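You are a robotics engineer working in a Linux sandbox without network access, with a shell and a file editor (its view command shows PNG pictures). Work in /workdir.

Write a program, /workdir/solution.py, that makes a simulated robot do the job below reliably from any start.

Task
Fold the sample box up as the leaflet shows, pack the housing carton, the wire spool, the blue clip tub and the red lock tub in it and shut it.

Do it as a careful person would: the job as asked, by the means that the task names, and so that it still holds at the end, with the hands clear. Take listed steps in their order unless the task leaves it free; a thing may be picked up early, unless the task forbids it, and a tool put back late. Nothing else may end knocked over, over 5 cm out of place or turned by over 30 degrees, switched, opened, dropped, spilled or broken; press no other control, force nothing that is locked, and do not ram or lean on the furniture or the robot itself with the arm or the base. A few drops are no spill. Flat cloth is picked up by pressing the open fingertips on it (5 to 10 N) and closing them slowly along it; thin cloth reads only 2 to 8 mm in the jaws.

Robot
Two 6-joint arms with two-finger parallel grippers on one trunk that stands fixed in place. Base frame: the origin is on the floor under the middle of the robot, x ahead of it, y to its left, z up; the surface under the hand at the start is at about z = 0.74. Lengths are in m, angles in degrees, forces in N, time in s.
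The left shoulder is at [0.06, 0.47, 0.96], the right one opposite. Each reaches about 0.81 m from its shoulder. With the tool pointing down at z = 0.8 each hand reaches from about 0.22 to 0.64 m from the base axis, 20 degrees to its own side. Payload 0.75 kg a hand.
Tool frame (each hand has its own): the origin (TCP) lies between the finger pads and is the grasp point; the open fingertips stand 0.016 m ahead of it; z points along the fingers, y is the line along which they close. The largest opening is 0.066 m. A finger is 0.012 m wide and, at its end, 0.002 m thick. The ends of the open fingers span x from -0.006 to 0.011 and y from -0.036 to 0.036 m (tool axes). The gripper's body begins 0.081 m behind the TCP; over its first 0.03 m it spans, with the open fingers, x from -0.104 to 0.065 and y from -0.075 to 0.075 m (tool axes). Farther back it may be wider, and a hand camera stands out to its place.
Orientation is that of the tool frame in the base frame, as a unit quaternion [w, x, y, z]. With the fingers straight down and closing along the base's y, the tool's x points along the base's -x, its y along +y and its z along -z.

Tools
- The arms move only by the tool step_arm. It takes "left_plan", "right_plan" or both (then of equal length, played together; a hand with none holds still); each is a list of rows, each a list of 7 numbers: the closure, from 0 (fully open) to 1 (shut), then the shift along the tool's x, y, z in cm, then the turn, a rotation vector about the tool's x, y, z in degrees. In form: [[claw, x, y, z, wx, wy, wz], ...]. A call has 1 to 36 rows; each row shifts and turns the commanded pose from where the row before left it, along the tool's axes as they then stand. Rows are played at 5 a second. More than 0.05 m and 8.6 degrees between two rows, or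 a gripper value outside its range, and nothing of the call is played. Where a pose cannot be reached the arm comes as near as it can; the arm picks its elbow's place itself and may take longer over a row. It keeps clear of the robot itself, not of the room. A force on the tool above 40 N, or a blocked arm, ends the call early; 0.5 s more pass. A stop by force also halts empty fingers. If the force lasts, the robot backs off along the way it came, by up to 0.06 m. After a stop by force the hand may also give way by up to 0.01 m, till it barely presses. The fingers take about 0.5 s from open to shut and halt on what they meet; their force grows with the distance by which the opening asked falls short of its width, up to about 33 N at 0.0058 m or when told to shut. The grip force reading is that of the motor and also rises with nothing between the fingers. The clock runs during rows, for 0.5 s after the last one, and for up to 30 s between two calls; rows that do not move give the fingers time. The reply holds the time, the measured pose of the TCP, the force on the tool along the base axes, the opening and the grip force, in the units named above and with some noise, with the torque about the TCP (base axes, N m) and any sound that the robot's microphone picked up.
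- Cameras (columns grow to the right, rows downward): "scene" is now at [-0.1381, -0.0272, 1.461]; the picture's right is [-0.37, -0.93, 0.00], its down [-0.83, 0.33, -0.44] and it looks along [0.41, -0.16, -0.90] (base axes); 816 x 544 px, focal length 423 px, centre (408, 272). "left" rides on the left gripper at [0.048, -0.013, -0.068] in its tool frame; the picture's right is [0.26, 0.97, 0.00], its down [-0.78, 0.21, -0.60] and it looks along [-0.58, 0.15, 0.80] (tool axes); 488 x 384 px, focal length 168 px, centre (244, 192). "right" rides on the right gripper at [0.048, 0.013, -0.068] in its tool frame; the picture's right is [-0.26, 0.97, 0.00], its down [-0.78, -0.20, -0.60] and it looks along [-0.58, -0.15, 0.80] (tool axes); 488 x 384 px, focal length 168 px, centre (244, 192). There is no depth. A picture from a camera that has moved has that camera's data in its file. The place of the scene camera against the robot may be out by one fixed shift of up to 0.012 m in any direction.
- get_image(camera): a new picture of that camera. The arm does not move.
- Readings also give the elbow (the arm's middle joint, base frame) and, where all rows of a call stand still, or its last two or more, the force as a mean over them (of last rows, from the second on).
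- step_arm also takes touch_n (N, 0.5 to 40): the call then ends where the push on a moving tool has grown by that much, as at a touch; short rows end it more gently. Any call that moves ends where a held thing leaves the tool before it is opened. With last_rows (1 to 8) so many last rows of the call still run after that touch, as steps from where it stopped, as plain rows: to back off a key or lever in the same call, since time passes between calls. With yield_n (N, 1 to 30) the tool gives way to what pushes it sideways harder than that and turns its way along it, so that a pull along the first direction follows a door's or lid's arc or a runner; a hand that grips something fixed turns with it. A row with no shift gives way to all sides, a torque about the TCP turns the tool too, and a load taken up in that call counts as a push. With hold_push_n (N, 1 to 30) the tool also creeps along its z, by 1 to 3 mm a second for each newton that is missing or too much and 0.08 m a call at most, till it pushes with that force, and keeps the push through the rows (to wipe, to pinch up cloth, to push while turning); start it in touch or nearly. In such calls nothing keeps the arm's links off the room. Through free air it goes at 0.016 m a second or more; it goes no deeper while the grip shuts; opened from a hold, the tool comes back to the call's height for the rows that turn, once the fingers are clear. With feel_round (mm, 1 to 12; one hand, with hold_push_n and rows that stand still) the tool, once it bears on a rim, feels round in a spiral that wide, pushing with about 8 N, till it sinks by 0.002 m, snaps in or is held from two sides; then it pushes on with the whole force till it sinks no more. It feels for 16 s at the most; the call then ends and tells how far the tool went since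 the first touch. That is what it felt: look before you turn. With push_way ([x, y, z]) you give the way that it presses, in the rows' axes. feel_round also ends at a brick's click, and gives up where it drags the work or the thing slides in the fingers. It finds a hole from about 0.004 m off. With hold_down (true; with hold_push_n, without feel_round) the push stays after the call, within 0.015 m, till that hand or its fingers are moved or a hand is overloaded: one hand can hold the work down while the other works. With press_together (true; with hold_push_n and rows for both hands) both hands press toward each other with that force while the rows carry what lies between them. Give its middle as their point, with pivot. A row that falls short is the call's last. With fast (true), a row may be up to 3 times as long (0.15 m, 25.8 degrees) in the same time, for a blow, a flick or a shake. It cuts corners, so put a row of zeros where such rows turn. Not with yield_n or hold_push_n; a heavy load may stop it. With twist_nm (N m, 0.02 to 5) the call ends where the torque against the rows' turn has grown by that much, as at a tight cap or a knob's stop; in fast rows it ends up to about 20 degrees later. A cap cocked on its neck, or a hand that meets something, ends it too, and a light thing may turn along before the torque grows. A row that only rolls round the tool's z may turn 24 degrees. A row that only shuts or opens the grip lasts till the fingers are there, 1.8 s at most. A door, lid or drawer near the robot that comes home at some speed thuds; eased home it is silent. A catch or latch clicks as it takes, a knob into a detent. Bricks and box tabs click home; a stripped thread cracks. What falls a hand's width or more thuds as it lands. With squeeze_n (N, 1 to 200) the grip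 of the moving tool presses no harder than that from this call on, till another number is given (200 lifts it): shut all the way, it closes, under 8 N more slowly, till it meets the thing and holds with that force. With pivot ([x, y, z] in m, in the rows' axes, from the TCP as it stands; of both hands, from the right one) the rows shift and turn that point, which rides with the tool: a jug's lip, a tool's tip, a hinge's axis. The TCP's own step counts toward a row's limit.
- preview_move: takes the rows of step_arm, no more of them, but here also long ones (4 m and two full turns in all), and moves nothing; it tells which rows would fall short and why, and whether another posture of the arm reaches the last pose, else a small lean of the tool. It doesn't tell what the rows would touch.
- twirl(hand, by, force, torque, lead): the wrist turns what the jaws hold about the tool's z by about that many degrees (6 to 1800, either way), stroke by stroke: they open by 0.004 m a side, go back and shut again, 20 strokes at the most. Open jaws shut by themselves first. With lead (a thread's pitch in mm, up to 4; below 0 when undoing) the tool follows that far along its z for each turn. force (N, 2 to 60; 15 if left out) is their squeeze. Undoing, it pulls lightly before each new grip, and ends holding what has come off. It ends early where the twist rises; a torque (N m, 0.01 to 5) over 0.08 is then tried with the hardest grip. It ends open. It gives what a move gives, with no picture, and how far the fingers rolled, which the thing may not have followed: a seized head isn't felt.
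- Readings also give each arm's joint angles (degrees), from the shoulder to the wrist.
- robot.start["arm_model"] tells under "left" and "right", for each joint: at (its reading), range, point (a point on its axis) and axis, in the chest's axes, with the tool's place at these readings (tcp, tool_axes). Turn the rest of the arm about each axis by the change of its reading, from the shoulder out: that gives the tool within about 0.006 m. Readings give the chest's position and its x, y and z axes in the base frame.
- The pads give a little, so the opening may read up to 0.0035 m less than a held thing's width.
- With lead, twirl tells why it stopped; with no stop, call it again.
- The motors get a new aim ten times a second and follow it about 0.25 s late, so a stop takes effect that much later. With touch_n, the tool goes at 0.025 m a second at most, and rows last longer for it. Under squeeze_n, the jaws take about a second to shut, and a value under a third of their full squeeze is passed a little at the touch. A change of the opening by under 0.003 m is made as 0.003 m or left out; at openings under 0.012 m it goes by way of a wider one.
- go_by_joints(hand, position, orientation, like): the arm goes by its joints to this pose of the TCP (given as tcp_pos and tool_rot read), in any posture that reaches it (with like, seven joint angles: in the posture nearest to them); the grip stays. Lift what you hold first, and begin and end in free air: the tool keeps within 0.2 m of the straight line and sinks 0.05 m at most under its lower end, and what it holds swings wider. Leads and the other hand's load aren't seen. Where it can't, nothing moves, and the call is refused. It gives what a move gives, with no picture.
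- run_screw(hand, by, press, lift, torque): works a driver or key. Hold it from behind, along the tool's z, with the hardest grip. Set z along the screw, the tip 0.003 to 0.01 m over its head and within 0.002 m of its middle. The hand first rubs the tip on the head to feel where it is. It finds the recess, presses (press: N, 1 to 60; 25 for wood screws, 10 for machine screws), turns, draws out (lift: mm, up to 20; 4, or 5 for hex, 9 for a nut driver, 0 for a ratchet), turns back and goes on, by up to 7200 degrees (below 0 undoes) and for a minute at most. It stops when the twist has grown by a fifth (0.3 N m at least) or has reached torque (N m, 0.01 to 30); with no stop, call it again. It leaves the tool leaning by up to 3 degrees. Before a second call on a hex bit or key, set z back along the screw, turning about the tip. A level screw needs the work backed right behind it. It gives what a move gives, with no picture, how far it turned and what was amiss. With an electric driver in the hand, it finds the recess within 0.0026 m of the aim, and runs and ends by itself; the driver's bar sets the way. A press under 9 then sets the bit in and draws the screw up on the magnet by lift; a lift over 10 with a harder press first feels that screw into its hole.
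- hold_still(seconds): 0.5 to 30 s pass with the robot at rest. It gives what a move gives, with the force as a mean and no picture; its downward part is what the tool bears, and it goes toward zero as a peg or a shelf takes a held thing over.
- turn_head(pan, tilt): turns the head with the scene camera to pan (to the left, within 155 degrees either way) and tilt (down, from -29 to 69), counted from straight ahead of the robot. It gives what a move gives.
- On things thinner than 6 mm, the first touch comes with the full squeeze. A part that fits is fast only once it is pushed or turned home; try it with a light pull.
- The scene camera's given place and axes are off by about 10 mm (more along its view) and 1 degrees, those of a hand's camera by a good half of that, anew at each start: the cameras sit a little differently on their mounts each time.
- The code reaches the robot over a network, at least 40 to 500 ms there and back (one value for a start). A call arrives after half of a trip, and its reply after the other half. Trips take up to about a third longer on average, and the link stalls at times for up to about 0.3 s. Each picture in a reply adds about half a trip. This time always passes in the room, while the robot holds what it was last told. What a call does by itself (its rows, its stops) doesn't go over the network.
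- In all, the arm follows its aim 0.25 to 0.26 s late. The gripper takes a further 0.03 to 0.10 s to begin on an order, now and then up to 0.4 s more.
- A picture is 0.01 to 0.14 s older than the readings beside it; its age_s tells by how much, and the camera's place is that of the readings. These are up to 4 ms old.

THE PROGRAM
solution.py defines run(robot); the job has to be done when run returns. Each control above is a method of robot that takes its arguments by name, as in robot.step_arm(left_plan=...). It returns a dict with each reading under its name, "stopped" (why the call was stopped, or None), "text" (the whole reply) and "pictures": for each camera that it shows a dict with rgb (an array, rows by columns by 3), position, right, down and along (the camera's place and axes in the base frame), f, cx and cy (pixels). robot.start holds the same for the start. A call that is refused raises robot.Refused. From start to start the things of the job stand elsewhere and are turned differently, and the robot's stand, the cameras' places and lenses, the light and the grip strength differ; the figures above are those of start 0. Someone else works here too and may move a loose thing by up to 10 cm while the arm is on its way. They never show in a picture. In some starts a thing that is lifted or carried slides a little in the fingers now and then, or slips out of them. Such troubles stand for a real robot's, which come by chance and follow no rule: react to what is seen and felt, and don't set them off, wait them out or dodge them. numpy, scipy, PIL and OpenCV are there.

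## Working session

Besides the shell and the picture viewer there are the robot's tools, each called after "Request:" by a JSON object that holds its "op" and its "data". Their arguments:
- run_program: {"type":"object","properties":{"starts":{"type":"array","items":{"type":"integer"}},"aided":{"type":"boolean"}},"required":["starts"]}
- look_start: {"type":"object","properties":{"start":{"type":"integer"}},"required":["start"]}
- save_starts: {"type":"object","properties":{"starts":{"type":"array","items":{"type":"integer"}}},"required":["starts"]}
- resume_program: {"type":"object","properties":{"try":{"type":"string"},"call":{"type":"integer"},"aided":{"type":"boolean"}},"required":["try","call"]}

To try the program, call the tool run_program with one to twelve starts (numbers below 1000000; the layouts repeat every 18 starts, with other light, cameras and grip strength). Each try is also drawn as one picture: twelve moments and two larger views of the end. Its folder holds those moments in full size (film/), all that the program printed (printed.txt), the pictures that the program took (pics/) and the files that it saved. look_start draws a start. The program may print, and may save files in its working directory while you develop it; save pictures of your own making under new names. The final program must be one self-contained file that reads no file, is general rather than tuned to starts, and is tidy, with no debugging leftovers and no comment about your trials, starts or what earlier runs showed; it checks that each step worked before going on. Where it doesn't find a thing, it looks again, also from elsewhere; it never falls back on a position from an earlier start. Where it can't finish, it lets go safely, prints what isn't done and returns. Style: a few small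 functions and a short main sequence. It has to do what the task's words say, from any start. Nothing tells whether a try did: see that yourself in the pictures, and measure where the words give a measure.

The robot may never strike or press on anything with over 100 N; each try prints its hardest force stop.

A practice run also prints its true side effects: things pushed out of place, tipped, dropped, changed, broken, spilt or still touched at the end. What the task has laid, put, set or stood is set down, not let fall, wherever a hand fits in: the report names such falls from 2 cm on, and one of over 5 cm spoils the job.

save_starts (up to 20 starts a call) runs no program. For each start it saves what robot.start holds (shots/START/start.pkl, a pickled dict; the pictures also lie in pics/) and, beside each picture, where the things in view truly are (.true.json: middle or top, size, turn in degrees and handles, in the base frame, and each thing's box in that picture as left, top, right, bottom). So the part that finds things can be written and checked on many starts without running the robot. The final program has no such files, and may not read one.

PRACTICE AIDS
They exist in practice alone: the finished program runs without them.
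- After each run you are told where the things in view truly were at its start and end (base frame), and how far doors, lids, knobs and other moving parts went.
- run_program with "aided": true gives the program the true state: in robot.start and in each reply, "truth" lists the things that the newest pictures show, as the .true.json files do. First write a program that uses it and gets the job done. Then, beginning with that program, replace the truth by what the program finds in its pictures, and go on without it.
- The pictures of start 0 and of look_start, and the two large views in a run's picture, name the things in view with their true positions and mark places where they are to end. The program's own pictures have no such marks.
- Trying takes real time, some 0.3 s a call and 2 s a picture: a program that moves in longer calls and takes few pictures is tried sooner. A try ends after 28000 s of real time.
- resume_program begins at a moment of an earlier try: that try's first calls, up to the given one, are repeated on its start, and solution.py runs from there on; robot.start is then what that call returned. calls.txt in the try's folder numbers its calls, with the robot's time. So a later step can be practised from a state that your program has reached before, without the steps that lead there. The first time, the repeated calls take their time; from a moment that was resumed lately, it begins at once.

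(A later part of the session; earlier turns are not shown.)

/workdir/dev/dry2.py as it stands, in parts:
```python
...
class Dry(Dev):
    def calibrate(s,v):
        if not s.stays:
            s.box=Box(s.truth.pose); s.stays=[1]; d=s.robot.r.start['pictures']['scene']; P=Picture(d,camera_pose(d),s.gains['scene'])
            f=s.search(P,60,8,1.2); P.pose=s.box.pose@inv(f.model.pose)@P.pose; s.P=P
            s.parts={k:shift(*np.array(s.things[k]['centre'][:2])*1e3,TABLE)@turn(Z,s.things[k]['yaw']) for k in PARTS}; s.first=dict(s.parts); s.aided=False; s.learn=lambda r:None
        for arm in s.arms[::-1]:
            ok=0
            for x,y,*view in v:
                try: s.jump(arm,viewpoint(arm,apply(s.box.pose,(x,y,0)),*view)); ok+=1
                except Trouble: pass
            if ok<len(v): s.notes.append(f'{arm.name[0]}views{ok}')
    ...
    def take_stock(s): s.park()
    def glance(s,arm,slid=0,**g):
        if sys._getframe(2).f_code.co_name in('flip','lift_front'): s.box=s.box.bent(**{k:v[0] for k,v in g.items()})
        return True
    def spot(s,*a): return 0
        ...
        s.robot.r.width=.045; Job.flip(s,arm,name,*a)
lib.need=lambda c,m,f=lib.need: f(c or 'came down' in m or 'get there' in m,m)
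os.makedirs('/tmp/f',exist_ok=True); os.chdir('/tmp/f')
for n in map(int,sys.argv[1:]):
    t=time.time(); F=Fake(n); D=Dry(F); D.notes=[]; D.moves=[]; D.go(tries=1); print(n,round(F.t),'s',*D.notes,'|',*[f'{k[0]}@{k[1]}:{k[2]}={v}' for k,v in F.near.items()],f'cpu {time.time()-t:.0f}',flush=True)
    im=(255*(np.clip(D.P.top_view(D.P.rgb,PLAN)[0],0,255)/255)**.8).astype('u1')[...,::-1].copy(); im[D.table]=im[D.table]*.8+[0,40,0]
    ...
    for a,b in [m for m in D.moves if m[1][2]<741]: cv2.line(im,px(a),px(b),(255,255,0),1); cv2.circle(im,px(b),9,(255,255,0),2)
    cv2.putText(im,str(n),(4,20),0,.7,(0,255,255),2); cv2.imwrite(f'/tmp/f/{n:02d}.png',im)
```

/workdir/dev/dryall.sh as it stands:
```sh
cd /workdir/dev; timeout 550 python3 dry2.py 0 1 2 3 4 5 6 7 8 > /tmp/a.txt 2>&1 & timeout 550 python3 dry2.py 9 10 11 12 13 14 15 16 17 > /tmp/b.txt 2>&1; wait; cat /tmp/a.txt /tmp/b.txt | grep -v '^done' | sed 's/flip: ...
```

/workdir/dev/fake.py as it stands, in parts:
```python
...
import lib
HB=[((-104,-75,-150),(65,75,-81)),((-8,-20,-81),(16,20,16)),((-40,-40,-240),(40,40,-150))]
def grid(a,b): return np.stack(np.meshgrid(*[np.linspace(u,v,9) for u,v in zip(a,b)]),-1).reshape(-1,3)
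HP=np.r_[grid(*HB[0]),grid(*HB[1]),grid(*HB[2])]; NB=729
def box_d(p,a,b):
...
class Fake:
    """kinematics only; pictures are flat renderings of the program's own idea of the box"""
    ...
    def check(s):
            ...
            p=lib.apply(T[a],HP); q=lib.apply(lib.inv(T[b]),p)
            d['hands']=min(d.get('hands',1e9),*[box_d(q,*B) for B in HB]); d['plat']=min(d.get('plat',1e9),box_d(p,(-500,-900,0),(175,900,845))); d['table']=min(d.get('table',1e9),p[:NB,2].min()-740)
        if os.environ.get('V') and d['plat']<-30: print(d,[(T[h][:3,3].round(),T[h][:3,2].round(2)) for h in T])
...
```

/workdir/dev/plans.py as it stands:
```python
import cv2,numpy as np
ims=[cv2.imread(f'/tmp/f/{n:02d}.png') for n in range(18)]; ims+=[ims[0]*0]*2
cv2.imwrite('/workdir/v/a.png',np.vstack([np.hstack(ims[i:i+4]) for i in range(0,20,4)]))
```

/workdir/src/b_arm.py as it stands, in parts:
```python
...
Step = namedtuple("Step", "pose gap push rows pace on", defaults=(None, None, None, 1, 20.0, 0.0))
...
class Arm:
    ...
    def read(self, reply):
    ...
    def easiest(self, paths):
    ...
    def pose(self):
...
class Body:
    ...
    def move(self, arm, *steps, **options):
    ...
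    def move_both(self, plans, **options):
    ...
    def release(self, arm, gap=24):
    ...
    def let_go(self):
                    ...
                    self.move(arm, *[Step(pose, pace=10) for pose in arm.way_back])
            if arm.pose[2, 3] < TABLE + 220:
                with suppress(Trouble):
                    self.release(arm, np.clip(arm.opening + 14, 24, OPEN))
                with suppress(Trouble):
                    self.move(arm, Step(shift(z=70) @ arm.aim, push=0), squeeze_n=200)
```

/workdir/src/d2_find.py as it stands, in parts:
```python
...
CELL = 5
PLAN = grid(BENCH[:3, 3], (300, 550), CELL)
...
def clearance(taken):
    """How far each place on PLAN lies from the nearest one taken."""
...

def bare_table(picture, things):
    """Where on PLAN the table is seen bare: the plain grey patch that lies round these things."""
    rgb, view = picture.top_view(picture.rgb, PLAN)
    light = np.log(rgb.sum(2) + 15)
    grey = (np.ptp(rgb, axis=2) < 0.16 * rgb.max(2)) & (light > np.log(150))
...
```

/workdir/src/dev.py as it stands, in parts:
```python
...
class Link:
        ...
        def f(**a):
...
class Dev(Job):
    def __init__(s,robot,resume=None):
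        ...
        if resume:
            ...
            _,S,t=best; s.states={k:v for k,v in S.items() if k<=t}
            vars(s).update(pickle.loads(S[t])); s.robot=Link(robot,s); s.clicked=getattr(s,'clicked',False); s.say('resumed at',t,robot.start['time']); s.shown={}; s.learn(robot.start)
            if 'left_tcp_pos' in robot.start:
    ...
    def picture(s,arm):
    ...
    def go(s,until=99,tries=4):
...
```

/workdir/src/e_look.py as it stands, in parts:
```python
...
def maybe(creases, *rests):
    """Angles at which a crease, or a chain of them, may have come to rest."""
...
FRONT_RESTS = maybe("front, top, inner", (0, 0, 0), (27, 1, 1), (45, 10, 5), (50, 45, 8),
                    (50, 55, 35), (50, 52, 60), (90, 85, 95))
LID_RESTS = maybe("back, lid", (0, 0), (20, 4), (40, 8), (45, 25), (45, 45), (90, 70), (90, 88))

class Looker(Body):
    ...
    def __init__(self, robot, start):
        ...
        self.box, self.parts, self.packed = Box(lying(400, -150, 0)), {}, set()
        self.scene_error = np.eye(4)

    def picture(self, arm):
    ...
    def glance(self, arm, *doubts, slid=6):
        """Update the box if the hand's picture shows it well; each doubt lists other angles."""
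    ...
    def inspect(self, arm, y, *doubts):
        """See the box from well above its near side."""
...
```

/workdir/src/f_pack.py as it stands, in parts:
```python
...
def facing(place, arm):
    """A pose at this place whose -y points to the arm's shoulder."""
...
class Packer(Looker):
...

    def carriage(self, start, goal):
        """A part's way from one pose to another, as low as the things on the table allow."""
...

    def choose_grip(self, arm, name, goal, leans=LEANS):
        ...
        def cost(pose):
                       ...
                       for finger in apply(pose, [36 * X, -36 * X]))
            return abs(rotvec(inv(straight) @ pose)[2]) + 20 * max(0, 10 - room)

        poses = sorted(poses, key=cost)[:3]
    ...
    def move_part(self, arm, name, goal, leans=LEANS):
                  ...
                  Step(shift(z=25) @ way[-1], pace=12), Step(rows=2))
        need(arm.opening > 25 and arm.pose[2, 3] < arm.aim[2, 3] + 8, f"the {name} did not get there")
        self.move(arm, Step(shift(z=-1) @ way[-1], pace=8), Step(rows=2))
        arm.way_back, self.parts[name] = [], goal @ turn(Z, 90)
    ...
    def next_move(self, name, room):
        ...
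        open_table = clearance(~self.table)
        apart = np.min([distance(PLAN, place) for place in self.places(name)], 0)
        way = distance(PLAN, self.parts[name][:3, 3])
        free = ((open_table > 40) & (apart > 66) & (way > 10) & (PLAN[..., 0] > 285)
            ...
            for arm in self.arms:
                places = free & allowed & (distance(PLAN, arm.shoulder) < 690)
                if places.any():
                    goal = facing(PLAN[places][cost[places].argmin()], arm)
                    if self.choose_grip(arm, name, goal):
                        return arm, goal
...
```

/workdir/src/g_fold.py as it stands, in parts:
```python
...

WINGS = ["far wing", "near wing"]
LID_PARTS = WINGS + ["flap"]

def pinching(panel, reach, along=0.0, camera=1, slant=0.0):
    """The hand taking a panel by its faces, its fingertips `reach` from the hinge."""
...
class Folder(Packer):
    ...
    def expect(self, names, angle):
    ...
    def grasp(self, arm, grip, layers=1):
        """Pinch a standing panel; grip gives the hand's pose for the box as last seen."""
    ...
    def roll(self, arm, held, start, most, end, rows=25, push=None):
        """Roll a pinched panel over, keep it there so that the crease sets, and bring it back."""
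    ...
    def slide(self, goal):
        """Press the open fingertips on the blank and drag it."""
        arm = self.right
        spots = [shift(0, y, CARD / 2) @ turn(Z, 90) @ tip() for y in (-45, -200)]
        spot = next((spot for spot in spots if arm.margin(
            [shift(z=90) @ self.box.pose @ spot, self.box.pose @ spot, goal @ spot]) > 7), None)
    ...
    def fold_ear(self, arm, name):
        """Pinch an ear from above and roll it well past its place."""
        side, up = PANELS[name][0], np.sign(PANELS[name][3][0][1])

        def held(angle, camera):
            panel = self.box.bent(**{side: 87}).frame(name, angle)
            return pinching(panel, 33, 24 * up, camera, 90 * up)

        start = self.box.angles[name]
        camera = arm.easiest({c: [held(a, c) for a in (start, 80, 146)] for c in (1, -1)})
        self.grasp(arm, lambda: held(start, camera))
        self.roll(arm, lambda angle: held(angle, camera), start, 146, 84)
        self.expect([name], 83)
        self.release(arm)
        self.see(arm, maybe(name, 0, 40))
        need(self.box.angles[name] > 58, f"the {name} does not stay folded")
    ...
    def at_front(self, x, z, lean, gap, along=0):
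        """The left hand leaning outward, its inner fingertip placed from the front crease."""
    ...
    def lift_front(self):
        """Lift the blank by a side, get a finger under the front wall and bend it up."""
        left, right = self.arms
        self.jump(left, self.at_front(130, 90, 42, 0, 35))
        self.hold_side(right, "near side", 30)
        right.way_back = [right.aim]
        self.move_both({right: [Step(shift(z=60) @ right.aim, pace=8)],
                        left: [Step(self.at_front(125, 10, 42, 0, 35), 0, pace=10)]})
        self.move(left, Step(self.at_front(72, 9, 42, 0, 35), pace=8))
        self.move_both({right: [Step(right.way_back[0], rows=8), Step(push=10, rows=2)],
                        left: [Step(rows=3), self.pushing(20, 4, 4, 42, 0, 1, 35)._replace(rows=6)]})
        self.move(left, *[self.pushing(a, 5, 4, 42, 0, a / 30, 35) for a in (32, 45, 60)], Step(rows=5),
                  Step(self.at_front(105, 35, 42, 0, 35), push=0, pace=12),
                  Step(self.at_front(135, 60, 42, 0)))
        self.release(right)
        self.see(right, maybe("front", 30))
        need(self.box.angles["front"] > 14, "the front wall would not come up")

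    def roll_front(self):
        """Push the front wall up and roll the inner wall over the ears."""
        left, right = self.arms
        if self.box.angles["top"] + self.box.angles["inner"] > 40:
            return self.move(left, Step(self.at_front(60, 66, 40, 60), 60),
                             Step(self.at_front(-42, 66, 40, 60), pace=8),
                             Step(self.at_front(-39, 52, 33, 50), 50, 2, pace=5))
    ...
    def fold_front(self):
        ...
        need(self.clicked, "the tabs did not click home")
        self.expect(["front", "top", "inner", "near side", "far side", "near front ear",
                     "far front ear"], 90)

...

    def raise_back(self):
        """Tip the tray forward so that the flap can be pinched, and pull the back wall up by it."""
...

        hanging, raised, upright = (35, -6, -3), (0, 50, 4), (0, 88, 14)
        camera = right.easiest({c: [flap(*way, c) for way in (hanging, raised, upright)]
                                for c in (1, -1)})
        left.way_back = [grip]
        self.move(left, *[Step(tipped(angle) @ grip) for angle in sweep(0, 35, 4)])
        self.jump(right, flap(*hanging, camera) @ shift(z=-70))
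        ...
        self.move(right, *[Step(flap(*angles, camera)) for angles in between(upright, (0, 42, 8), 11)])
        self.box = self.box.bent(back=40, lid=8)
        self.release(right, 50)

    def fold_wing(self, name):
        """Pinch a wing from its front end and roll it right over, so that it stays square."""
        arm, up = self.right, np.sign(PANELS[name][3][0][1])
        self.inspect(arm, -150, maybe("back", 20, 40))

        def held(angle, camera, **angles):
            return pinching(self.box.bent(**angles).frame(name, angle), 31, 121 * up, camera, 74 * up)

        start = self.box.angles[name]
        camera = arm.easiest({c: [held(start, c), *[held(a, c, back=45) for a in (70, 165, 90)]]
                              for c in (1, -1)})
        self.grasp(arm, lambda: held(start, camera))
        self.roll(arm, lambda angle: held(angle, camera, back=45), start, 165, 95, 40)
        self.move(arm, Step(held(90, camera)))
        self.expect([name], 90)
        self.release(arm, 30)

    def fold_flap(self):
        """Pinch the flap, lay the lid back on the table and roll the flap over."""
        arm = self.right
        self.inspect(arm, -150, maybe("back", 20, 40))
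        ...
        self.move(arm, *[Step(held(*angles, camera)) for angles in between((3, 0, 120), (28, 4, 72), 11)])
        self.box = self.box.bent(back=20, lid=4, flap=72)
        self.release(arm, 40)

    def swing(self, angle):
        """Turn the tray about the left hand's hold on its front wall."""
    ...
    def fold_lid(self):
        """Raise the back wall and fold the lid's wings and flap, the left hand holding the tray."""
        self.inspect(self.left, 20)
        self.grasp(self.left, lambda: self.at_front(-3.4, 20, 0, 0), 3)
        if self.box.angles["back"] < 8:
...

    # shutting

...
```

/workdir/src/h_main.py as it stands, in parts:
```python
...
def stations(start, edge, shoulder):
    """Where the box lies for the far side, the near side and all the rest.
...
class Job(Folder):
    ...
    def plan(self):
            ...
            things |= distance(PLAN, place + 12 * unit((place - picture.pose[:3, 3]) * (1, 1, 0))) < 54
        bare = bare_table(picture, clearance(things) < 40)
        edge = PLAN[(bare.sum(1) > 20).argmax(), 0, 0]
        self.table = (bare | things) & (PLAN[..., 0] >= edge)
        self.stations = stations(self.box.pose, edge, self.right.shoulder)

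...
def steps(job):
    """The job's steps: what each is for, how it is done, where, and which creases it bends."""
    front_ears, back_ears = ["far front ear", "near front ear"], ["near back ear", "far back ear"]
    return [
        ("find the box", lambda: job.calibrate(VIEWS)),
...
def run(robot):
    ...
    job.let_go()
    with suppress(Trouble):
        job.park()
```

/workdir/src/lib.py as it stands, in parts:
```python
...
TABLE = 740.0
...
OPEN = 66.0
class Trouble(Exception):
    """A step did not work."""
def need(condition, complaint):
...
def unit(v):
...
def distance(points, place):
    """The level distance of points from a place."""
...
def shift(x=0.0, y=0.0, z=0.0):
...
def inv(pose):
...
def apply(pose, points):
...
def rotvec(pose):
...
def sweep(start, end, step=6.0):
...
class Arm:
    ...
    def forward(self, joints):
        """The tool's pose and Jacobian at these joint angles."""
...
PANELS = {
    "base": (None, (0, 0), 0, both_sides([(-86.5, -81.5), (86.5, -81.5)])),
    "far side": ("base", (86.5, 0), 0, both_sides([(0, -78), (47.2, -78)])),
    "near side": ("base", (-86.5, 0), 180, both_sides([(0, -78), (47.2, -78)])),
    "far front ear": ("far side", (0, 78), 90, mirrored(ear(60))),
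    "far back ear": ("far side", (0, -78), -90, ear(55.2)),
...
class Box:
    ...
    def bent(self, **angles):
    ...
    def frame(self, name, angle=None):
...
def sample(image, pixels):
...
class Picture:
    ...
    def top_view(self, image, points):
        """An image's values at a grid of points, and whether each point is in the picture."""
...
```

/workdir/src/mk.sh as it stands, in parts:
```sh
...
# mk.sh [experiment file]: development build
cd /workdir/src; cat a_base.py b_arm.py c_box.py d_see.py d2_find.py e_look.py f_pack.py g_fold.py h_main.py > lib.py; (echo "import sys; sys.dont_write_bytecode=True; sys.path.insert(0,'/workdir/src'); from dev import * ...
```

```bash
cd /workdir/src; python3 - <<'E'
import re
def sub(f,a,b):
    s=open(f).read(); assert s.count(a)==1,(f,a,s.count(a)); open(f,'w').write(s.replace(a,b))
# let_go
sub('b_arm.py','''            if arm.pose[2, 3] < TABLE + 220:
                with suppress(Trouble):
                    self.release(arm, np.clip(arm.opening + 14, 24, OPEN))
                with suppress(Trouble):
                    self.move(arm, Step(shift(z=70) @ arm.aim, push=0), squeeze_n=200)
''','''            if arm.pose[2, 3] < TABLE + 220:
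                with suppress(Trouble):
                    if arm.opening > 1:
                        self.release(arm, np.clip(arm.opening + 14, 24, OPEN))
                with suppress(Trouble):
                    self.move(arm, Step(push=0), Step(shift(z=90) @ arm.aim), squeeze_n=200)
''')
# ears
sub('g_fold.py','''        side, up = PANELS[name][0], np.sign(PANELS[name][3][0][1])

        def held(angle, camera):
            panel = self.box.bent(**{side: 87}).frame(name, angle)
            return pinching(panel, 33, 24 * up, camera, 90 * up)

        start = self.box.angles[name]
        camera = arm.easiest({c: [held(a, c) for a in (start, 80, 146)] for c in (1, -1)})
        self.grasp(arm, lambda: held(start, camera))
        self.roll(arm, lambda angle: held(angle, camera), start, 146, 84)
        self.expect([name], 83)
''','''        side, up = PANELS[name][0], np.sign(PANELS[name][3][0][1])
        reach, most, rest = (40, 160, 90) if name in BACK_EARS else (33, 146, 84)

        def held(angle, camera):
            panel = self.box.bent(**{side: 87}).frame(name, angle)
            return pinching(panel, reach, 24 * up, camera, 90 * up)

        start = self.box.angles[name]
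        camera = arm.easiest({c: [held(a, c) for a in (start, 80, most)] for c in (1, -1)})
        self.grasp(arm, lambda: held(start, camera))
        self.roll(arm, lambda angle: held(angle, camera), start, most, rest)
        self.expect([name], rest)
''')
sub('g_fold.py','''WINGS = ["far wing", "near wing"]
''','''FRONT_EARS = ["far front ear", "near front ear"]
BACK_EARS = ["near back ear", "far back ear"]
WINGS = ["far wing", "near wing"]
''')
sub('g_fold.py','''        self.expect(["front", "top", "inner", "near side", "far side", "near front ear",
                     "far front ear"], 90)''','''        self.expect(["front", "top", "inner", "near side", "far side", *FRONT_EARS], 90)''')
sub('h_main.py','''    front_ears, back_ears = ["far front ear", "near front ear"], ["near back ear", "far back ear"]
''','')
s=open('h_main.py').read().replace('front_ears','FRONT_EARS').replace('back_ears','BACK_EARS'); open('h_main.py','w').write(s)
# seat tabs
sub('g_fold.py','''        self.move_both({
            left: [Step(self.at_front(-8, z, 0, 22), push=force * (outward - Z), rows=5) for z, force in wipe],
            right: [Step(push=-force * outward - 15 * Z, rows=5) for _, force in wipe]})
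        self.move(left, Step(self.at_front(-15, 14, 0, 22), rows=5))
''','''        with suppress(Trouble):
            self.move_both({left: [Step(self.at_front(-8, z, 0, 22), push=force * (outward - Z), rows=5)
                                   for z, force in wipe],
                            right: [Step(push=-force * outward - 15 * Z, rows=5) for _, force in wipe]})
            self.move(left, Step(self.at_front(-15, 14, 0, 22), rows=5))
''')
# lid
sub('g_fold.py','''        hanging, raised, upright = (35, -6, -3), (0, 50, 4), (0, 88, 14)
''','''        back, lid = level.angles["back"], level.angles["lid"]
        tilt = max(0, 35 - back - lid)
        hanging, raised, upright = (tilt, back - tilt / 6, lid - tilt / 12), (0, 50, 4), (0, 88, 14)
''')
sub('g_fold.py','''for angle in sweep(0, 35, 4)])''','''for angle in sweep(0, tilt, 4)])''')
sub('g_fold.py','''        self.box = self.box.bent(back=40, lid=8)
        self.release(right, 50)
''','''        self.box = self.box.bent(back=36, lid=3)
        self.release(right, 50)
        self.see_lid()
        need(self.box.angles["back"] > 25, "the back wall would not come up")
''')
sub('g_fold.py','''    def raise_back(self):''','''    def see_lid(self):
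        self.inspect(self.right, -150, LID_RESTS, *[maybe(name, 0, 45) for name in LID_PARTS])

    def raise_back(self):''')
sub('g_fold.py','''        self.inspect(arm, -150, maybe("back", 20, 40))

        def held(angle, camera, **angles):
            return pinching(self.box.bent(**angles).frame(name, angle), 31, 121 * up, camera, 74 * up)

        start = self.box.angles[name]
        camera = arm.easiest({c: [held(start, c), *[held(a, c, back=45) for a in (70, 165, 90)]]
                              for c in (1, -1)})
        self.grasp(arm, lambda: held(start, camera))
        self.roll(arm, lambda angle: held(angle, camera, back=45), start, 165, 95, 40)
        self.move(arm, Step(held(90, camera)))
        self.expect([name], 90)
        self.release(arm, 30)
''','''
        def held(angle, camera, **angles):
            return pinching(self.box.bent(**angles).frame(name, angle), 31, 121 * up, camera, 74 * up)

        start, back = self.box.angles[name], 47 - self.box.angles["lid"]
        camera = arm.easiest({c: [held(start, c), *[held(a, c, back=back) for a in (70, 165, 90)]]
                              for c in (1, -1)})
        self.grasp(arm, lambda: held(start, camera))
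        self.roll(arm, lambda angle: held(angle, camera, back=back), start, 165, 95, 40)
        self.move(arm, Step(held(90, camera)))
        self.expect([name], 90)
        self.release(arm, 30)
        self.see_lid()
        need(self.box.angles[name] > 78, f"the {name} does not stay folded")
''')
sub('g_fold.py','''        arm = self.right
        self.inspect(arm, -150, maybe("back", 20, 40))
''','''        arm = self.right
''')
sub('g_fold.py','''        self.box = self.box.bent(back=20, lid=4, flap=72)
        self.release(arm, 40)
''','''        self.box = self.box.bent(back=14, lid=2, flap=72)
        self.release(arm, 40)
        self.see_lid()
        need(self.box.angles["flap"] > 55, "the flap does not stay folded")
''')
s=open('g_fold.py').read()
a=s.index('        self.inspect(self.left, 20)\n        self.grasp(self.left'); b=s.index('    # shutting')
s=s[:a]+'''        left, right = self.arms
        self.inspect(left, 20, *[maybe(name, 76) for name in BACK_EARS])
        self.grasp(left, lambda: self.at_front(-3.4, 20, 0, 0), 3)
        if self.box.angles["back"] < 25 and min(self.box.angles[name] for name in WINGS) < 78:
            for name in BACK_EARS:
                if self.box.angles[name] < 82:
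                    self.fold_ear(right, name)
            self.raise_back()
        self.move(left, Step(push=12, rows=2))
        if self.box.angles["far wing"] < 78:
            self.fold_wing("far wing")
        angle = np.clip((320 - apply(self.box.pose, (-82, -250, 0))[0]) / 5.7, 0, 15)
        self.swing(angle)
        self.see_lid()
        if self.box.angles["near wing"] < 78:
            self.fold_wing("near wing")
        if self.box.angles["flap"] < 55:
            self.fold_flap()
        self.swing(-angle)
        self.release(left, 30)

'''+s[b:]
open('g_fold.py','w').write(s)
sub('e_look.py','''LID_RESTS = maybe("back, lid", (0, 0), (20, 4), (40, 8), (45, 25), (45, 45), (90, 70), (90, 88))''',
'''LID_RESTS = maybe("back, lid", (0, 0), (14, 2), (16, 26), (36, 3), (45, 25), (45, 45), (90, 70), (90, 88))''')
# parking
sub('d2_find.py','''def bare_table(picture, things):
    """Where on PLAN the table is seen bare: the plain grey patch that lies round these things."""
    rgb, view = picture.top_view(picture.rgb, PLAN)
''','''def bare_table(picture, things, blur=1):
    """Where on PLAN the table is seen bare: the plain grey patch that lies round these things.

    Whatever is less than half as wide as the blur (in cells) is overlooked.
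    """
    rgb, view = picture.top_view(picture.rgb, PLAN)
    rgb = cv2.medianBlur(rgb.clip(0, 255).astype("u1"), blur).astype("f4")
''')
sub('h_main.py','''        bare = bare_table(picture, clearance(things) < 40)
''','''        bare, low = (bare_table(picture, clearance(things) < 40, blur) for blur in (1, 9))
''')
sub('h_main.py','''        self.stations = stations(''','''        self.headroom = clearance(~(low | things | (PLAN[..., 0] < edge + 30)))
        self.stations = stations(''')
sub('f_pack.py','''    def carriage(self''','''    def crowding(self, places, outward):
        """How near the camera and the motor of a hand at these places come to bulky things."""
        cells = [(places + span * outward - PLAN[0, 0])[..., 1::-1] / CELL for span in (-80, 60)]
        return sum((40 - sample(self.headroom, cell)).clip(0) for cell in cells)

    def carriage(self''')
sub('f_pack.py','''            return abs(rotvec(inv(straight) @ pose)[2]) + 20 * max(0, 10 - room)
''','''            crowding = self.crowding(pose[None, :3, 3], pose[:3, 1]).item()
            return abs(rotvec(inv(straight) @ pose)[2]) + 20 * max(0, 10 - room) + 4 * crowding
''')
sub('f_pack.py','''        apart = np.min([distance(PLAN, place) for place in self.places(name)], 0)
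''','''        apart = np.min([distance(PLAN, place) for place in self.places(name) + self.shunned], 0)
''')
sub('f_pack.py','''                places = free & allowed & (distance(PLAN, arm.shoulder) < 690)
                if places.any():
                    goal = facing(PLAN[places][cost[places].argmin()], arm)
''','''                crowding = self.crowding(PLAN, unit((PLAN - arm.shoulder) * (1, 1, 0)))
                places = free & allowed & (crowding < 15) & (distance(PLAN, arm.shoulder) < 690)
                if places.any():
                    goal = facing(PLAN[places][(cost + crowding)[places].argmin()], arm)
''')
sub('f_pack.py','''        need(arm.opening > 25 and arm.pose[2, 3] < arm.aim[2, 3] + 8, f"the {name} did not get there")
''','''        need(arm.opening > 25, f"the {name} was lost on the way")
        if arm.pose[2, 3] > arm.aim[2, 3] + 7:
            self.shunned.append(goal[:3, 3])
            raise Trouble(f"something is in the way of the {name}")
''')
sub('e_look.py','''        self.scene_error = np.eye(4)
''','''        self.scene_error, self.shunned = np.eye(4), []
''')
sub('dev.py',"s.clicked=getattr(s,'clicked',False);","s.clicked=getattr(s,'clicked',False); s.shunned=getattr(s,'shunned',[]); s.headroom=getattr(s,'headroom',np.full(PLAN.shape[:2],99,'f4'));")
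E
bash mk.sh /tmp/x.py; cat /tmp/x.py
cd ../dev; python3 - <<'E'
s=open('dry2.py').read()
s=s.replace('''    def glance(s,arm,slid=0,**g):
        if sys._getframe(2).f_code.co_name in('flip','lift_front'): s.box=s.box.bent(**{k:v[0] for k,v in g.items()})
        return True''','''    def glance(s,arm,*d,slid=0):
        if sys._getframe(2).f_code.co_name in('flip','lift_front'): s.box=s.box.bent(**d[0][0])
        if d and d[0] is FRONT_RESTS: s.box=s.box.bent(**d[0][-1]); s.clicked=True
        return True''')
s=s.replace("'get there' in m","'lost on' in m").replace("F=Fake(n);","F=Fake(n); F.lead=LEAD[n];").replace("os.makedirs('/tmp/f'","LEAD={0:(348,229),1:(348,329),2:(448,229),3:(348,329),4:(348,429),5:(348,329),6:(398,379),7:(348,329),8:(448,379),9:(298,279),10:(298,329),11:(298,279),12:(348,429),13:(348,279),14:(348,279),15:(398,429),16:(398,229),17:(348,429)}\nos.makedirs('/tmp/f'")
s=s.replace("    cv2.putText(im,str(n)","    im[cv2.resize(D.headroom[::-1,::-1],None,fx=2,fy=2)<1]//=2; x,y=F.lead; cv2.rectangle(im,px((x+189,y-42)),px((x+289,y+430)),(255,0,255),1)\n    cv2.putText(im,str(n)")
open('dry2.py','w').write(s)
s=open('fake.py').read()
s=s.replace("((-40,-40,-240),(40,40,-150))]","((-40,-40,-240),(40,40,-150)),((40,-36,-95),(68,36,-52))]").replace("grid(*HB[2])]","grid(*HB[2]),grid(*HB[3])]")
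s=s.replace("p[:NB,2].min()-740)","p[:NB,2].min()-740); x,y=s.lead; d['tester']=min(d.get('tester',1e9),box_d(p,(x+189,y-42,700),(x+289,y+430,820)))")
s=s.replace("s.t=0;","s.t=0; s.lead=(900,900);")
open('fake.py','w').write(s)
E
time bash dryall.sh | cut -c1-330
```

```text
def run(robot): Dev(robot).go(tries=5)
42 fold up the far side : something is in the way of the blue clip tub
failed 2 enough
0 91 s lrlt0 lhc12 lws12 rbct30 | calibrate@1674:hands=1 calibrate@1674:plat=15 move_part@1123:tester=15 cpu 3
1 667 s lws0 lbct0 lrlt22 lws12 lhc0 lbct0 | calibrate@1674:plat=14 pick@30:plat=5 move_part@1123:plat=5 flip@32:table=3 take_wall@1307:plat=15 carry@1311:plat=18 release@1312:plat=15 calibrate@1680:plat=11 grasp@1341:plat=13 roll@1342:plat=13 roll@1342:hands=13 grasp@1212:plat=15 lift_front@1426:plat=4 lift_front@1426:hands=22 
33 fold up the far side : something is in the way of the wire spool
failed 2 enough
2 72 s lviews5 lbct0 lhc12 lws30 | cpu 2
3 667 s lhc0 lbct0 lws22 lhc12 lbct0 lrlt0 | calibrate@1674:plat=15 flip@32:table=0 take_wall@1307:plat=15 carry@1311:plat=18 release@1312:plat=15 calibrate@1680:plat=11 grasp@1341:plat=13 roll@1342:plat=13 roll@1342:hands=13 grasp@1212:plat=15 lift_front@1426:plat=4 lift_front@1426:hands=22 release@1381:plat=4 stroke@1404:hands
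4 649 s lhc0 lbct12 lrlt12 lhc0 lws0 | calibrate@1674:plat=20 flip@32:table=1 take_wall@1307:plat=15 carry@1311:plat=18 release@1312:plat=15 calibrate@1680:plat=11 grasp@1341:plat=13 roll@1342:plat=13 roll@1342:hands=13 grasp@1212:plat=15 lift_front@1426:plat=4 lift_front@1426:hands=22 release@1381:plat=4 stroke@1404:hands=13 se
5 685 s lws0 lbct0 lrlt0 lbct12 lhc12 lws0 lrlt0 | calibrate@1674:plat=15 pick@30:plat=17 move_part@1123:plat=17 flip@32:table=7 take_wall@1307:plat=14 carry@1311:plat=15 release@1312:plat=13 calibrate@1680:plat=11 grasp@1341:plat=13 roll@1342:plat=13 roll@1342:hands=13 grasp@1212:plat=15 lift_front@1426:plat=4 lift_front@1426:h
6 678 s lrlt0 lws12 lbct12 lhc12 lws0 lrlt0 | calibrate@1674:plat=15 flip@32:table=0 take_wall@1307:plat=14 carry@1311:plat=17 release@1312:plat=14 calibrate@1680:plat=11 grasp@1341:plat=13 roll@1342:plat=13 roll@1342:hands=13 grasp@1212:plat=15 lift_front@1426:plat=4 lift_front@1426:hands=22 release@1381:plat=4 stroke@1404:hand
7 720 s lrlt0 lws0 rhc0 lhc0 lbct12 lhc12 lrlt0 lws0 | flip@32:table=7 take_wall@1307:plat=14 carry@1311:plat=16 release@1312:plat=13 calibrate@1680:plat=11 grasp@1341:plat=13 roll@1342:plat=13 roll@1342:hands=13 grasp@1212:plat=15 lift_front@1426:plat=4 lift_front@1426:hands=22 release@1381:plat=4 stroke@1404:hands=13 seat_tabs
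8 643 s lrlt22 lbct12 lws0 lhc0 | flip@32:table=1 take_wall@1307:plat=15 carry@1311:plat=18 release@1312:plat=15 calibrate@1680:plat=11 grasp@1341:plat=13 roll@1342:plat=13 roll@1342:hands=13 grasp@1212:plat=15 lift_front@1426:plat=4 lift_front@1426:hands=22 release@1381:plat=4 stroke@1404:hands=13 seat_tabs@1432:hands=22 releas
33 fold up the far side : something is in the way of the wire spool
failed 2 enough
9 72 s lviews5 lbct0 lhc0 lws37 | move_part@1123:tester=-4 cpu 2
10 685 s lws0 lrlt0 lbct0 lhc12 lrlt12 lws0 lbct0 | calibrate@1674:plat=-2 pick@30:plat=8 move_part@1123:plat=8 flip@32:table=0 roll@1308:plat=3 take_wall@1307:plat=15 carry@1311:plat=18 release@1312:plat=15 calibrate@1680:plat=11 grasp@1341:plat=13 roll@1342:plat=13 roll@1342:hands=13 grasp@1212:plat=15 lift_front@1426:plat=4 l
99 fold up the far side : the parts could not be cleared away
failed 2 enough
11 222 s lws0 lbct12 lrlt0 lrlt0 lrlt0 lrlt0 lrlt0 lrlt0 lrlt0 lrlt0 lrlt0 lrlt0 | calibrate@1674:plat=16 pick@30:plat=8 move_part@1123:plat=8 cpu 5
12 677 s lrlt0 lbct0 lws12 lhc12 lbct0 lrlt0 | calibrate@1674:plat=11 pick@30:plat=18 move_part@1123:plat=18 flip@32:table=2 take_wall@1307:plat=15 carry@1311:plat=18 release@1312:plat=15 calibrate@1680:plat=11 grasp@1341:plat=13 roll@1342:plat=13 roll@1342:hands=13 grasp@1212:plat=15 lift_front@1426:plat=4 lift_front@1426:hands
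13 699 s lrlt0 lhc0 lws0 lbct12 lbct12 lws12 lrlt0 lhc0 | calibrate@1674:plat=15 pick@30:plat=19 move_part@1123:plat=19 move_part@1123:tester=11 flip@32:table=12 take_wall@1307:plat=14 carry@1311:plat=15 release@1312:plat=13 calibrate@1680:plat=11 grasp@1341:plat=13 roll@1342:plat=13 roll@1342:hands=13 grasp@1212:plat=15 lift_fr
14 689 s lrlt22 lbct0 lws22 lws22 lrlt22 lhc0 lbct0 | calibrate@1674:plat=15 pick@30:plat=13 move_part@1123:plat=13 flip@32:table=10 take_wall@1307:plat=14 carry@1311:plat=15 release@1312:plat=13 calibrate@1680:plat=11 grasp@1341:plat=13 roll@1342:plat=13 roll@1342:hands=13 grasp@1212:plat=15 lift_front@1426:plat=4 lift_front@14
15 632 s lws12 lrlt12 lbct0 lhc0 | calibrate@1674:plat=14 flip@32:table=-3 take_wall@1307:plat=15 carry@1311:plat=18 release@1312:plat=15 calibrate@1680:plat=11 grasp@1341:plat=13 roll@1342:plat=13 roll@1342:hands=13 grasp@1212:plat=15 lift_front@1426:plat=4 lift_front@1426:hands=22 release@1381:plat=4 stroke@1404:hands=13 seat_
29 fold up the far side : there is no room for the blue clip tub
failed 2 enough
16 60 s lhc0 lws12 | calibrate@1674:hands=17 calibrate@1674:plat=16 cpu 6
17 662 s lbct0 lws22 lhc12 lbct0 lrlt0 | calibrate@1674:plat=15 flip@32:table=-1 take_wall@1307:plat=15 carry@1311:plat=18 release@1312:plat=15 calibrate@1680:plat=11 grasp@1341:plat=13 roll@1342:plat=13 roll@1342:hands=13 grasp@1212:plat=15 lift_front@1426:plat=4 lift_front@1426:hands=22 release@1381:plat=4 stroke@1404:hands=13
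real	1m34.903s
user	3m4.668s
sys	0m0.427s
```

```bash
cd /workdir/dev; python3 - <<'E'
s=open('dry2.py').read()
s=s.replace("lib.need=","lib.Arm.command_for=lambda s,j,*a:s.forward(j)[0]\nlib.need=")
s=s.replace("D.go(tries=1)","D.go(tries=1,until=int(os.environ.get('U',99)))").replace("for k,v in F.near.items()]","for k,v in F.near.items() if v<int(os.environ.get('N',2)) or k[2]=='tester']")
open('dry2.py','w').write(s)
E
time U=5 bash dryall.sh | cut -c1-200
```

```text
0 226 s lrlt0 lhc12 lws12 rbct30 | calibrate@1674:plat=1 move_part@1123:tester=12 cpu 5
1 191 s lws0 lbct0 | cpu 4
100 fold up the far side : the parts could not be cleared away
failed 2 enough
2 227 s lviews5 lbct0 lhc12 lws30 rrlt30 lrlt12 lrlt12 lrlt12 lrlt12 lrlt12 lrlt12 lrlt12 lrlt12 | cpu 7
3 192 s lhc0 lbct0 | cpu 4
4 173 s lhc0 | cpu 3
5 209 s lws0 lbct0 lrlt0 | calibrate@1674:plat=1 cpu 4
6 202 s lrlt0 lws12 | calibrate@1674:plat=1 cpu 4
7 244 s lrlt0 lws0 rhc0 lhc0 | cpu 5
8 167 s | cpu 4
9 210 s lviews5 lbct0 lhc0 lws37 | move_part@1123:tester=-6 cpu 4
10 209 s lws0 lrlt0 lbct0 | calibrate@1674:plat=-7 cpu 4
99 fold up the far side : the parts could not be cleared away
failed 2 enough
11 222 s lws0 lbct12 lrlt0 lrlt0 lrlt0 lrlt0 lrlt0 lrlt0 lrlt0 lrlt0 lrlt0 lrlt0 | cpu 5
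12 201 s lrlt0 lbct0 | cpu 4
13 225 s lrlt0 lhc0 lws0 lbct12 | calibrate@1674:plat=1 move_part@1123:tester=10 cpu 4
14 211 s lrlt22 lbct0 lws22 | calibrate@1674:plat=1 cpu 5
15 155 s | cpu 3
29 fold up the far side : there is no room for the blue clip tub
failed 2 enough
16 60 s lhc0 lws12 | cpu 5
17 184 s lbct0 | cpu 4
real	0m46.130s
user	1m29.800s
sys	0m0.361s
```

View /workdir/v/a.png

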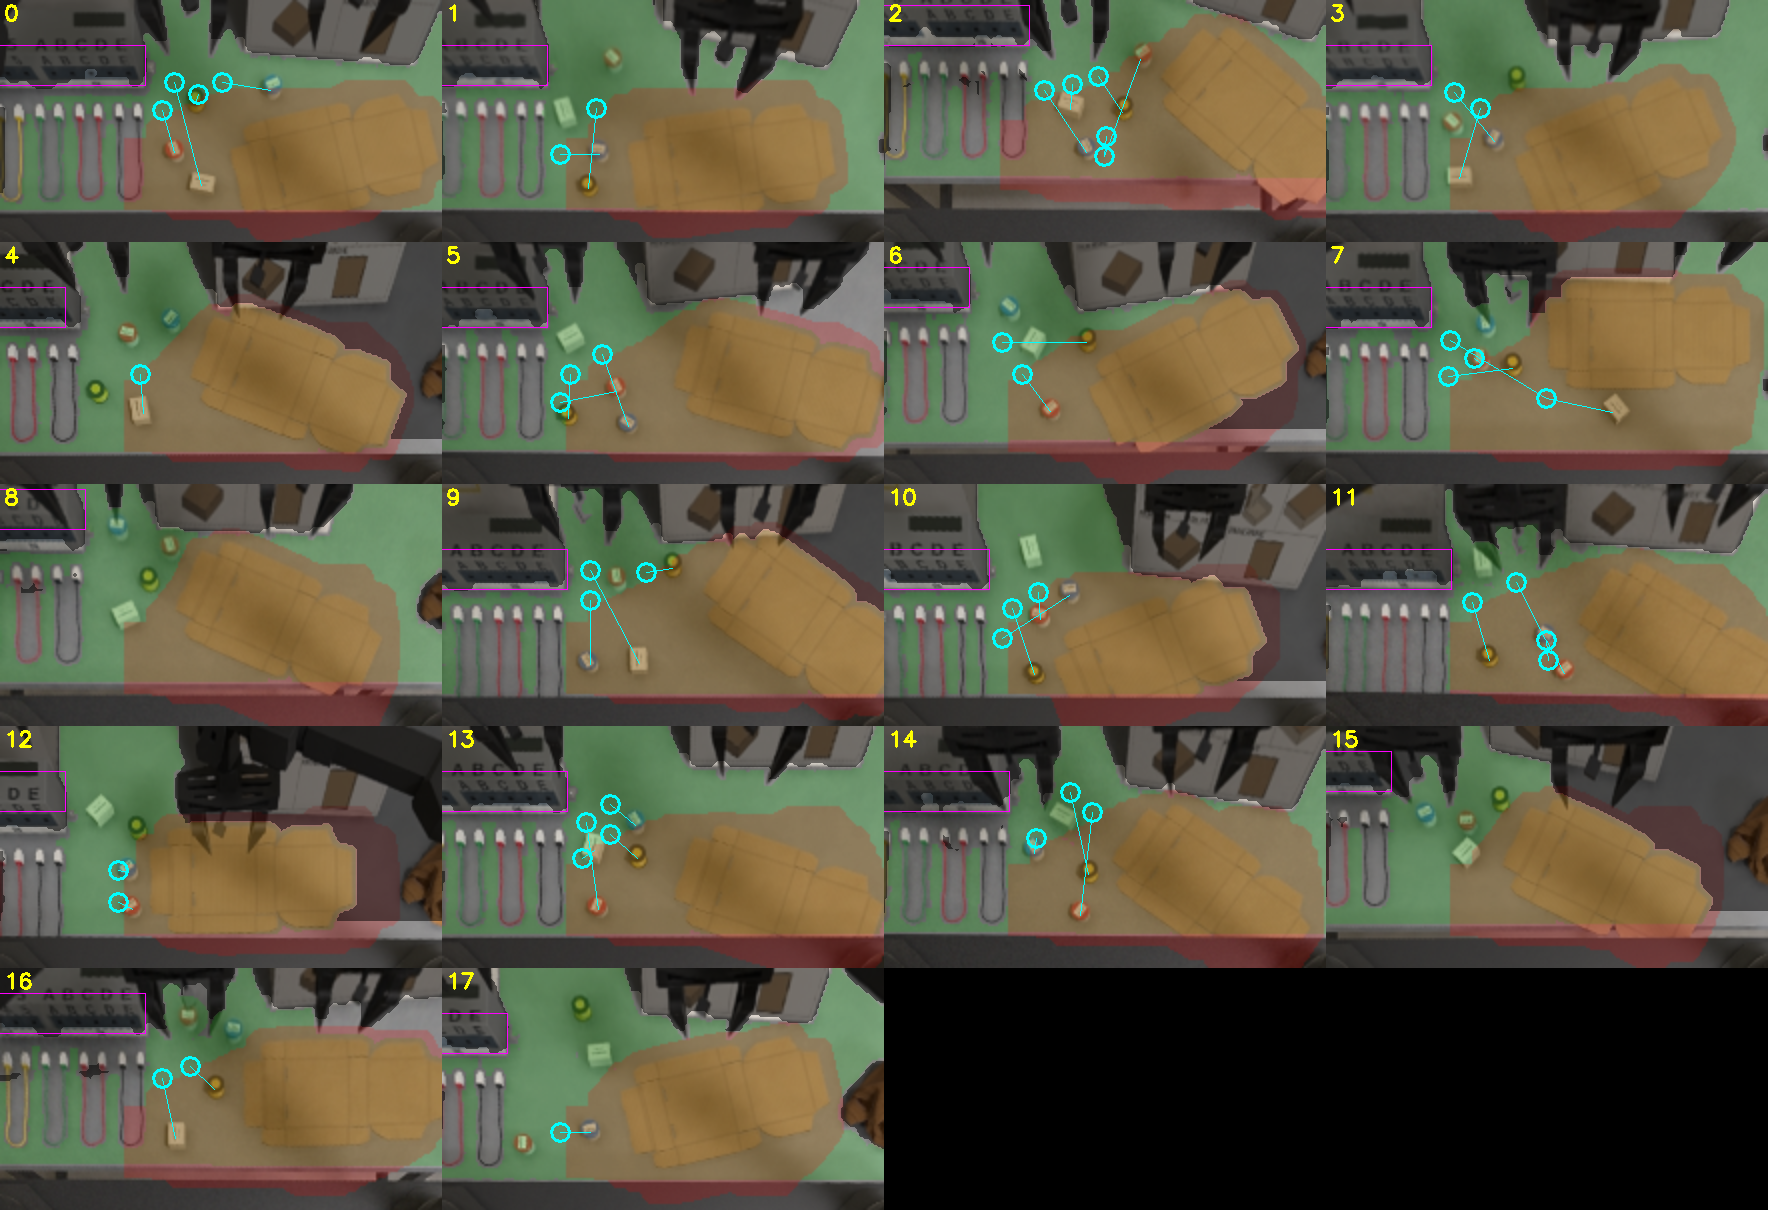

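```bash
cd /workdir/dev; python3 - <<'E'
s=open('dry2.py').read()
s=s.replace("P.pose=s.box.pose@inv(f.model.pose)@P.pose; s.P=P","""P.pose=s.box.pose@inv(f.model.pose)@P.pose; s.P=P
            v_,u_=np.mgrid[:544,:816]; r=np.dstack([(u_-408)/P.focal,(v_-272)/P.focal,0*u_+1])@P.pose[:3,:3].T; w=P.pose[:3,3]+r*((TABLE-P.pose[2,3])/r[...,2:]); lx,ly=s.robot.r.lead
            m=(w[...,1]<ly-62)&(w[...,1]>ly-290)&(w[...,0]>lx+100)&(w[...,0]<lx+450); col=np.median(P.rgb[m&(P.robot<.1)],0); P.rgb[m]=col""")
open('dry2.py','w').write(s)
E
time U=5 bash dryall.sh | cut -c1-200; python3 - <<'E'
import cv2,numpy as np
ims=[cv2.resize(cv2.imread(f'/tmp/f/{n:02d}.png')[:,60:340],None,fx=1.6,fy=1.6) for n in (0,2,9,11,13,14,16,7,5)]
cv2.imwrite('/workdir/v/a.png',np.vstack([np.hstack(ims[i:i+3]) for i in range(0,9,3)]))
E
```

```text
101 fold up the far side : the parts could not be cleared away
failed 2 enough
0 227 s lrlt0 lhc12 lws22 rbct0 lbct12 lbct12 lbct0 lbct0 lbct0 lbct0 lbct0 lbct0 | calibrate@1674:plat=1 move_part@1123:tester=8 cpu 6
1 191 s lws0 lbct0 | cpu 4
100 fold up the far side : the parts could not be cleared away
failed 2 enough
2 228 s lviews5 lbct0 lhc22 lws30 rrlt30 lrlt12 lrlt12 lrlt12 lrlt12 lrlt12 lrlt12 lrlt12 lrlt12 | cpu 8
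3 192 s lhc0 lbct0 | cpu 5
4 175 s lhc0 | cpu 4
5 209 s lws0 lbct0 lrlt0 | calibrate@1674:plat=1 cpu 4
6 202 s lrlt0 lws12 | calibrate@1674:plat=1 cpu 5
7 244 s lrlt0 lws0 rhc0 lhc0 | cpu 6
8 167 s | cpu 4
9 209 s lviews5 lbct0 lhc12 lws37 | move_part@1123:tester=-4 cpu 5
10 209 s lws0 lrlt0 lbct0 | calibrate@1674:plat=-7 cpu 4
11 213 s lws0 lbct0 lrlt12 | cpu 5
12 201 s lrlt0 lbct0 | cpu 4
13 225 s lrlt0 lhc0 lws0 lbct12 | calibrate@1674:plat=1 move_part@1123:tester=10 cpu 5
14 210 s lrlt0 lbct0 lws12 | calibrate@1674:plat=1 move_part@1123:tester=8 cpu 5
15 155 s | cpu 4
101 fold up the far side : the parts could not be cleared away
failed 2 enough
16 228 s lhc12 rws37 rbct37 lbct0 lbct0 lbct0 lbct0 lbct0 lbct0 lbct0 lbct0 lbct0 | cpu 10
17 184 s lbct0 | cpu 4
real	0m53.397s
user	1m45.116s
sys	0m0.521s
```

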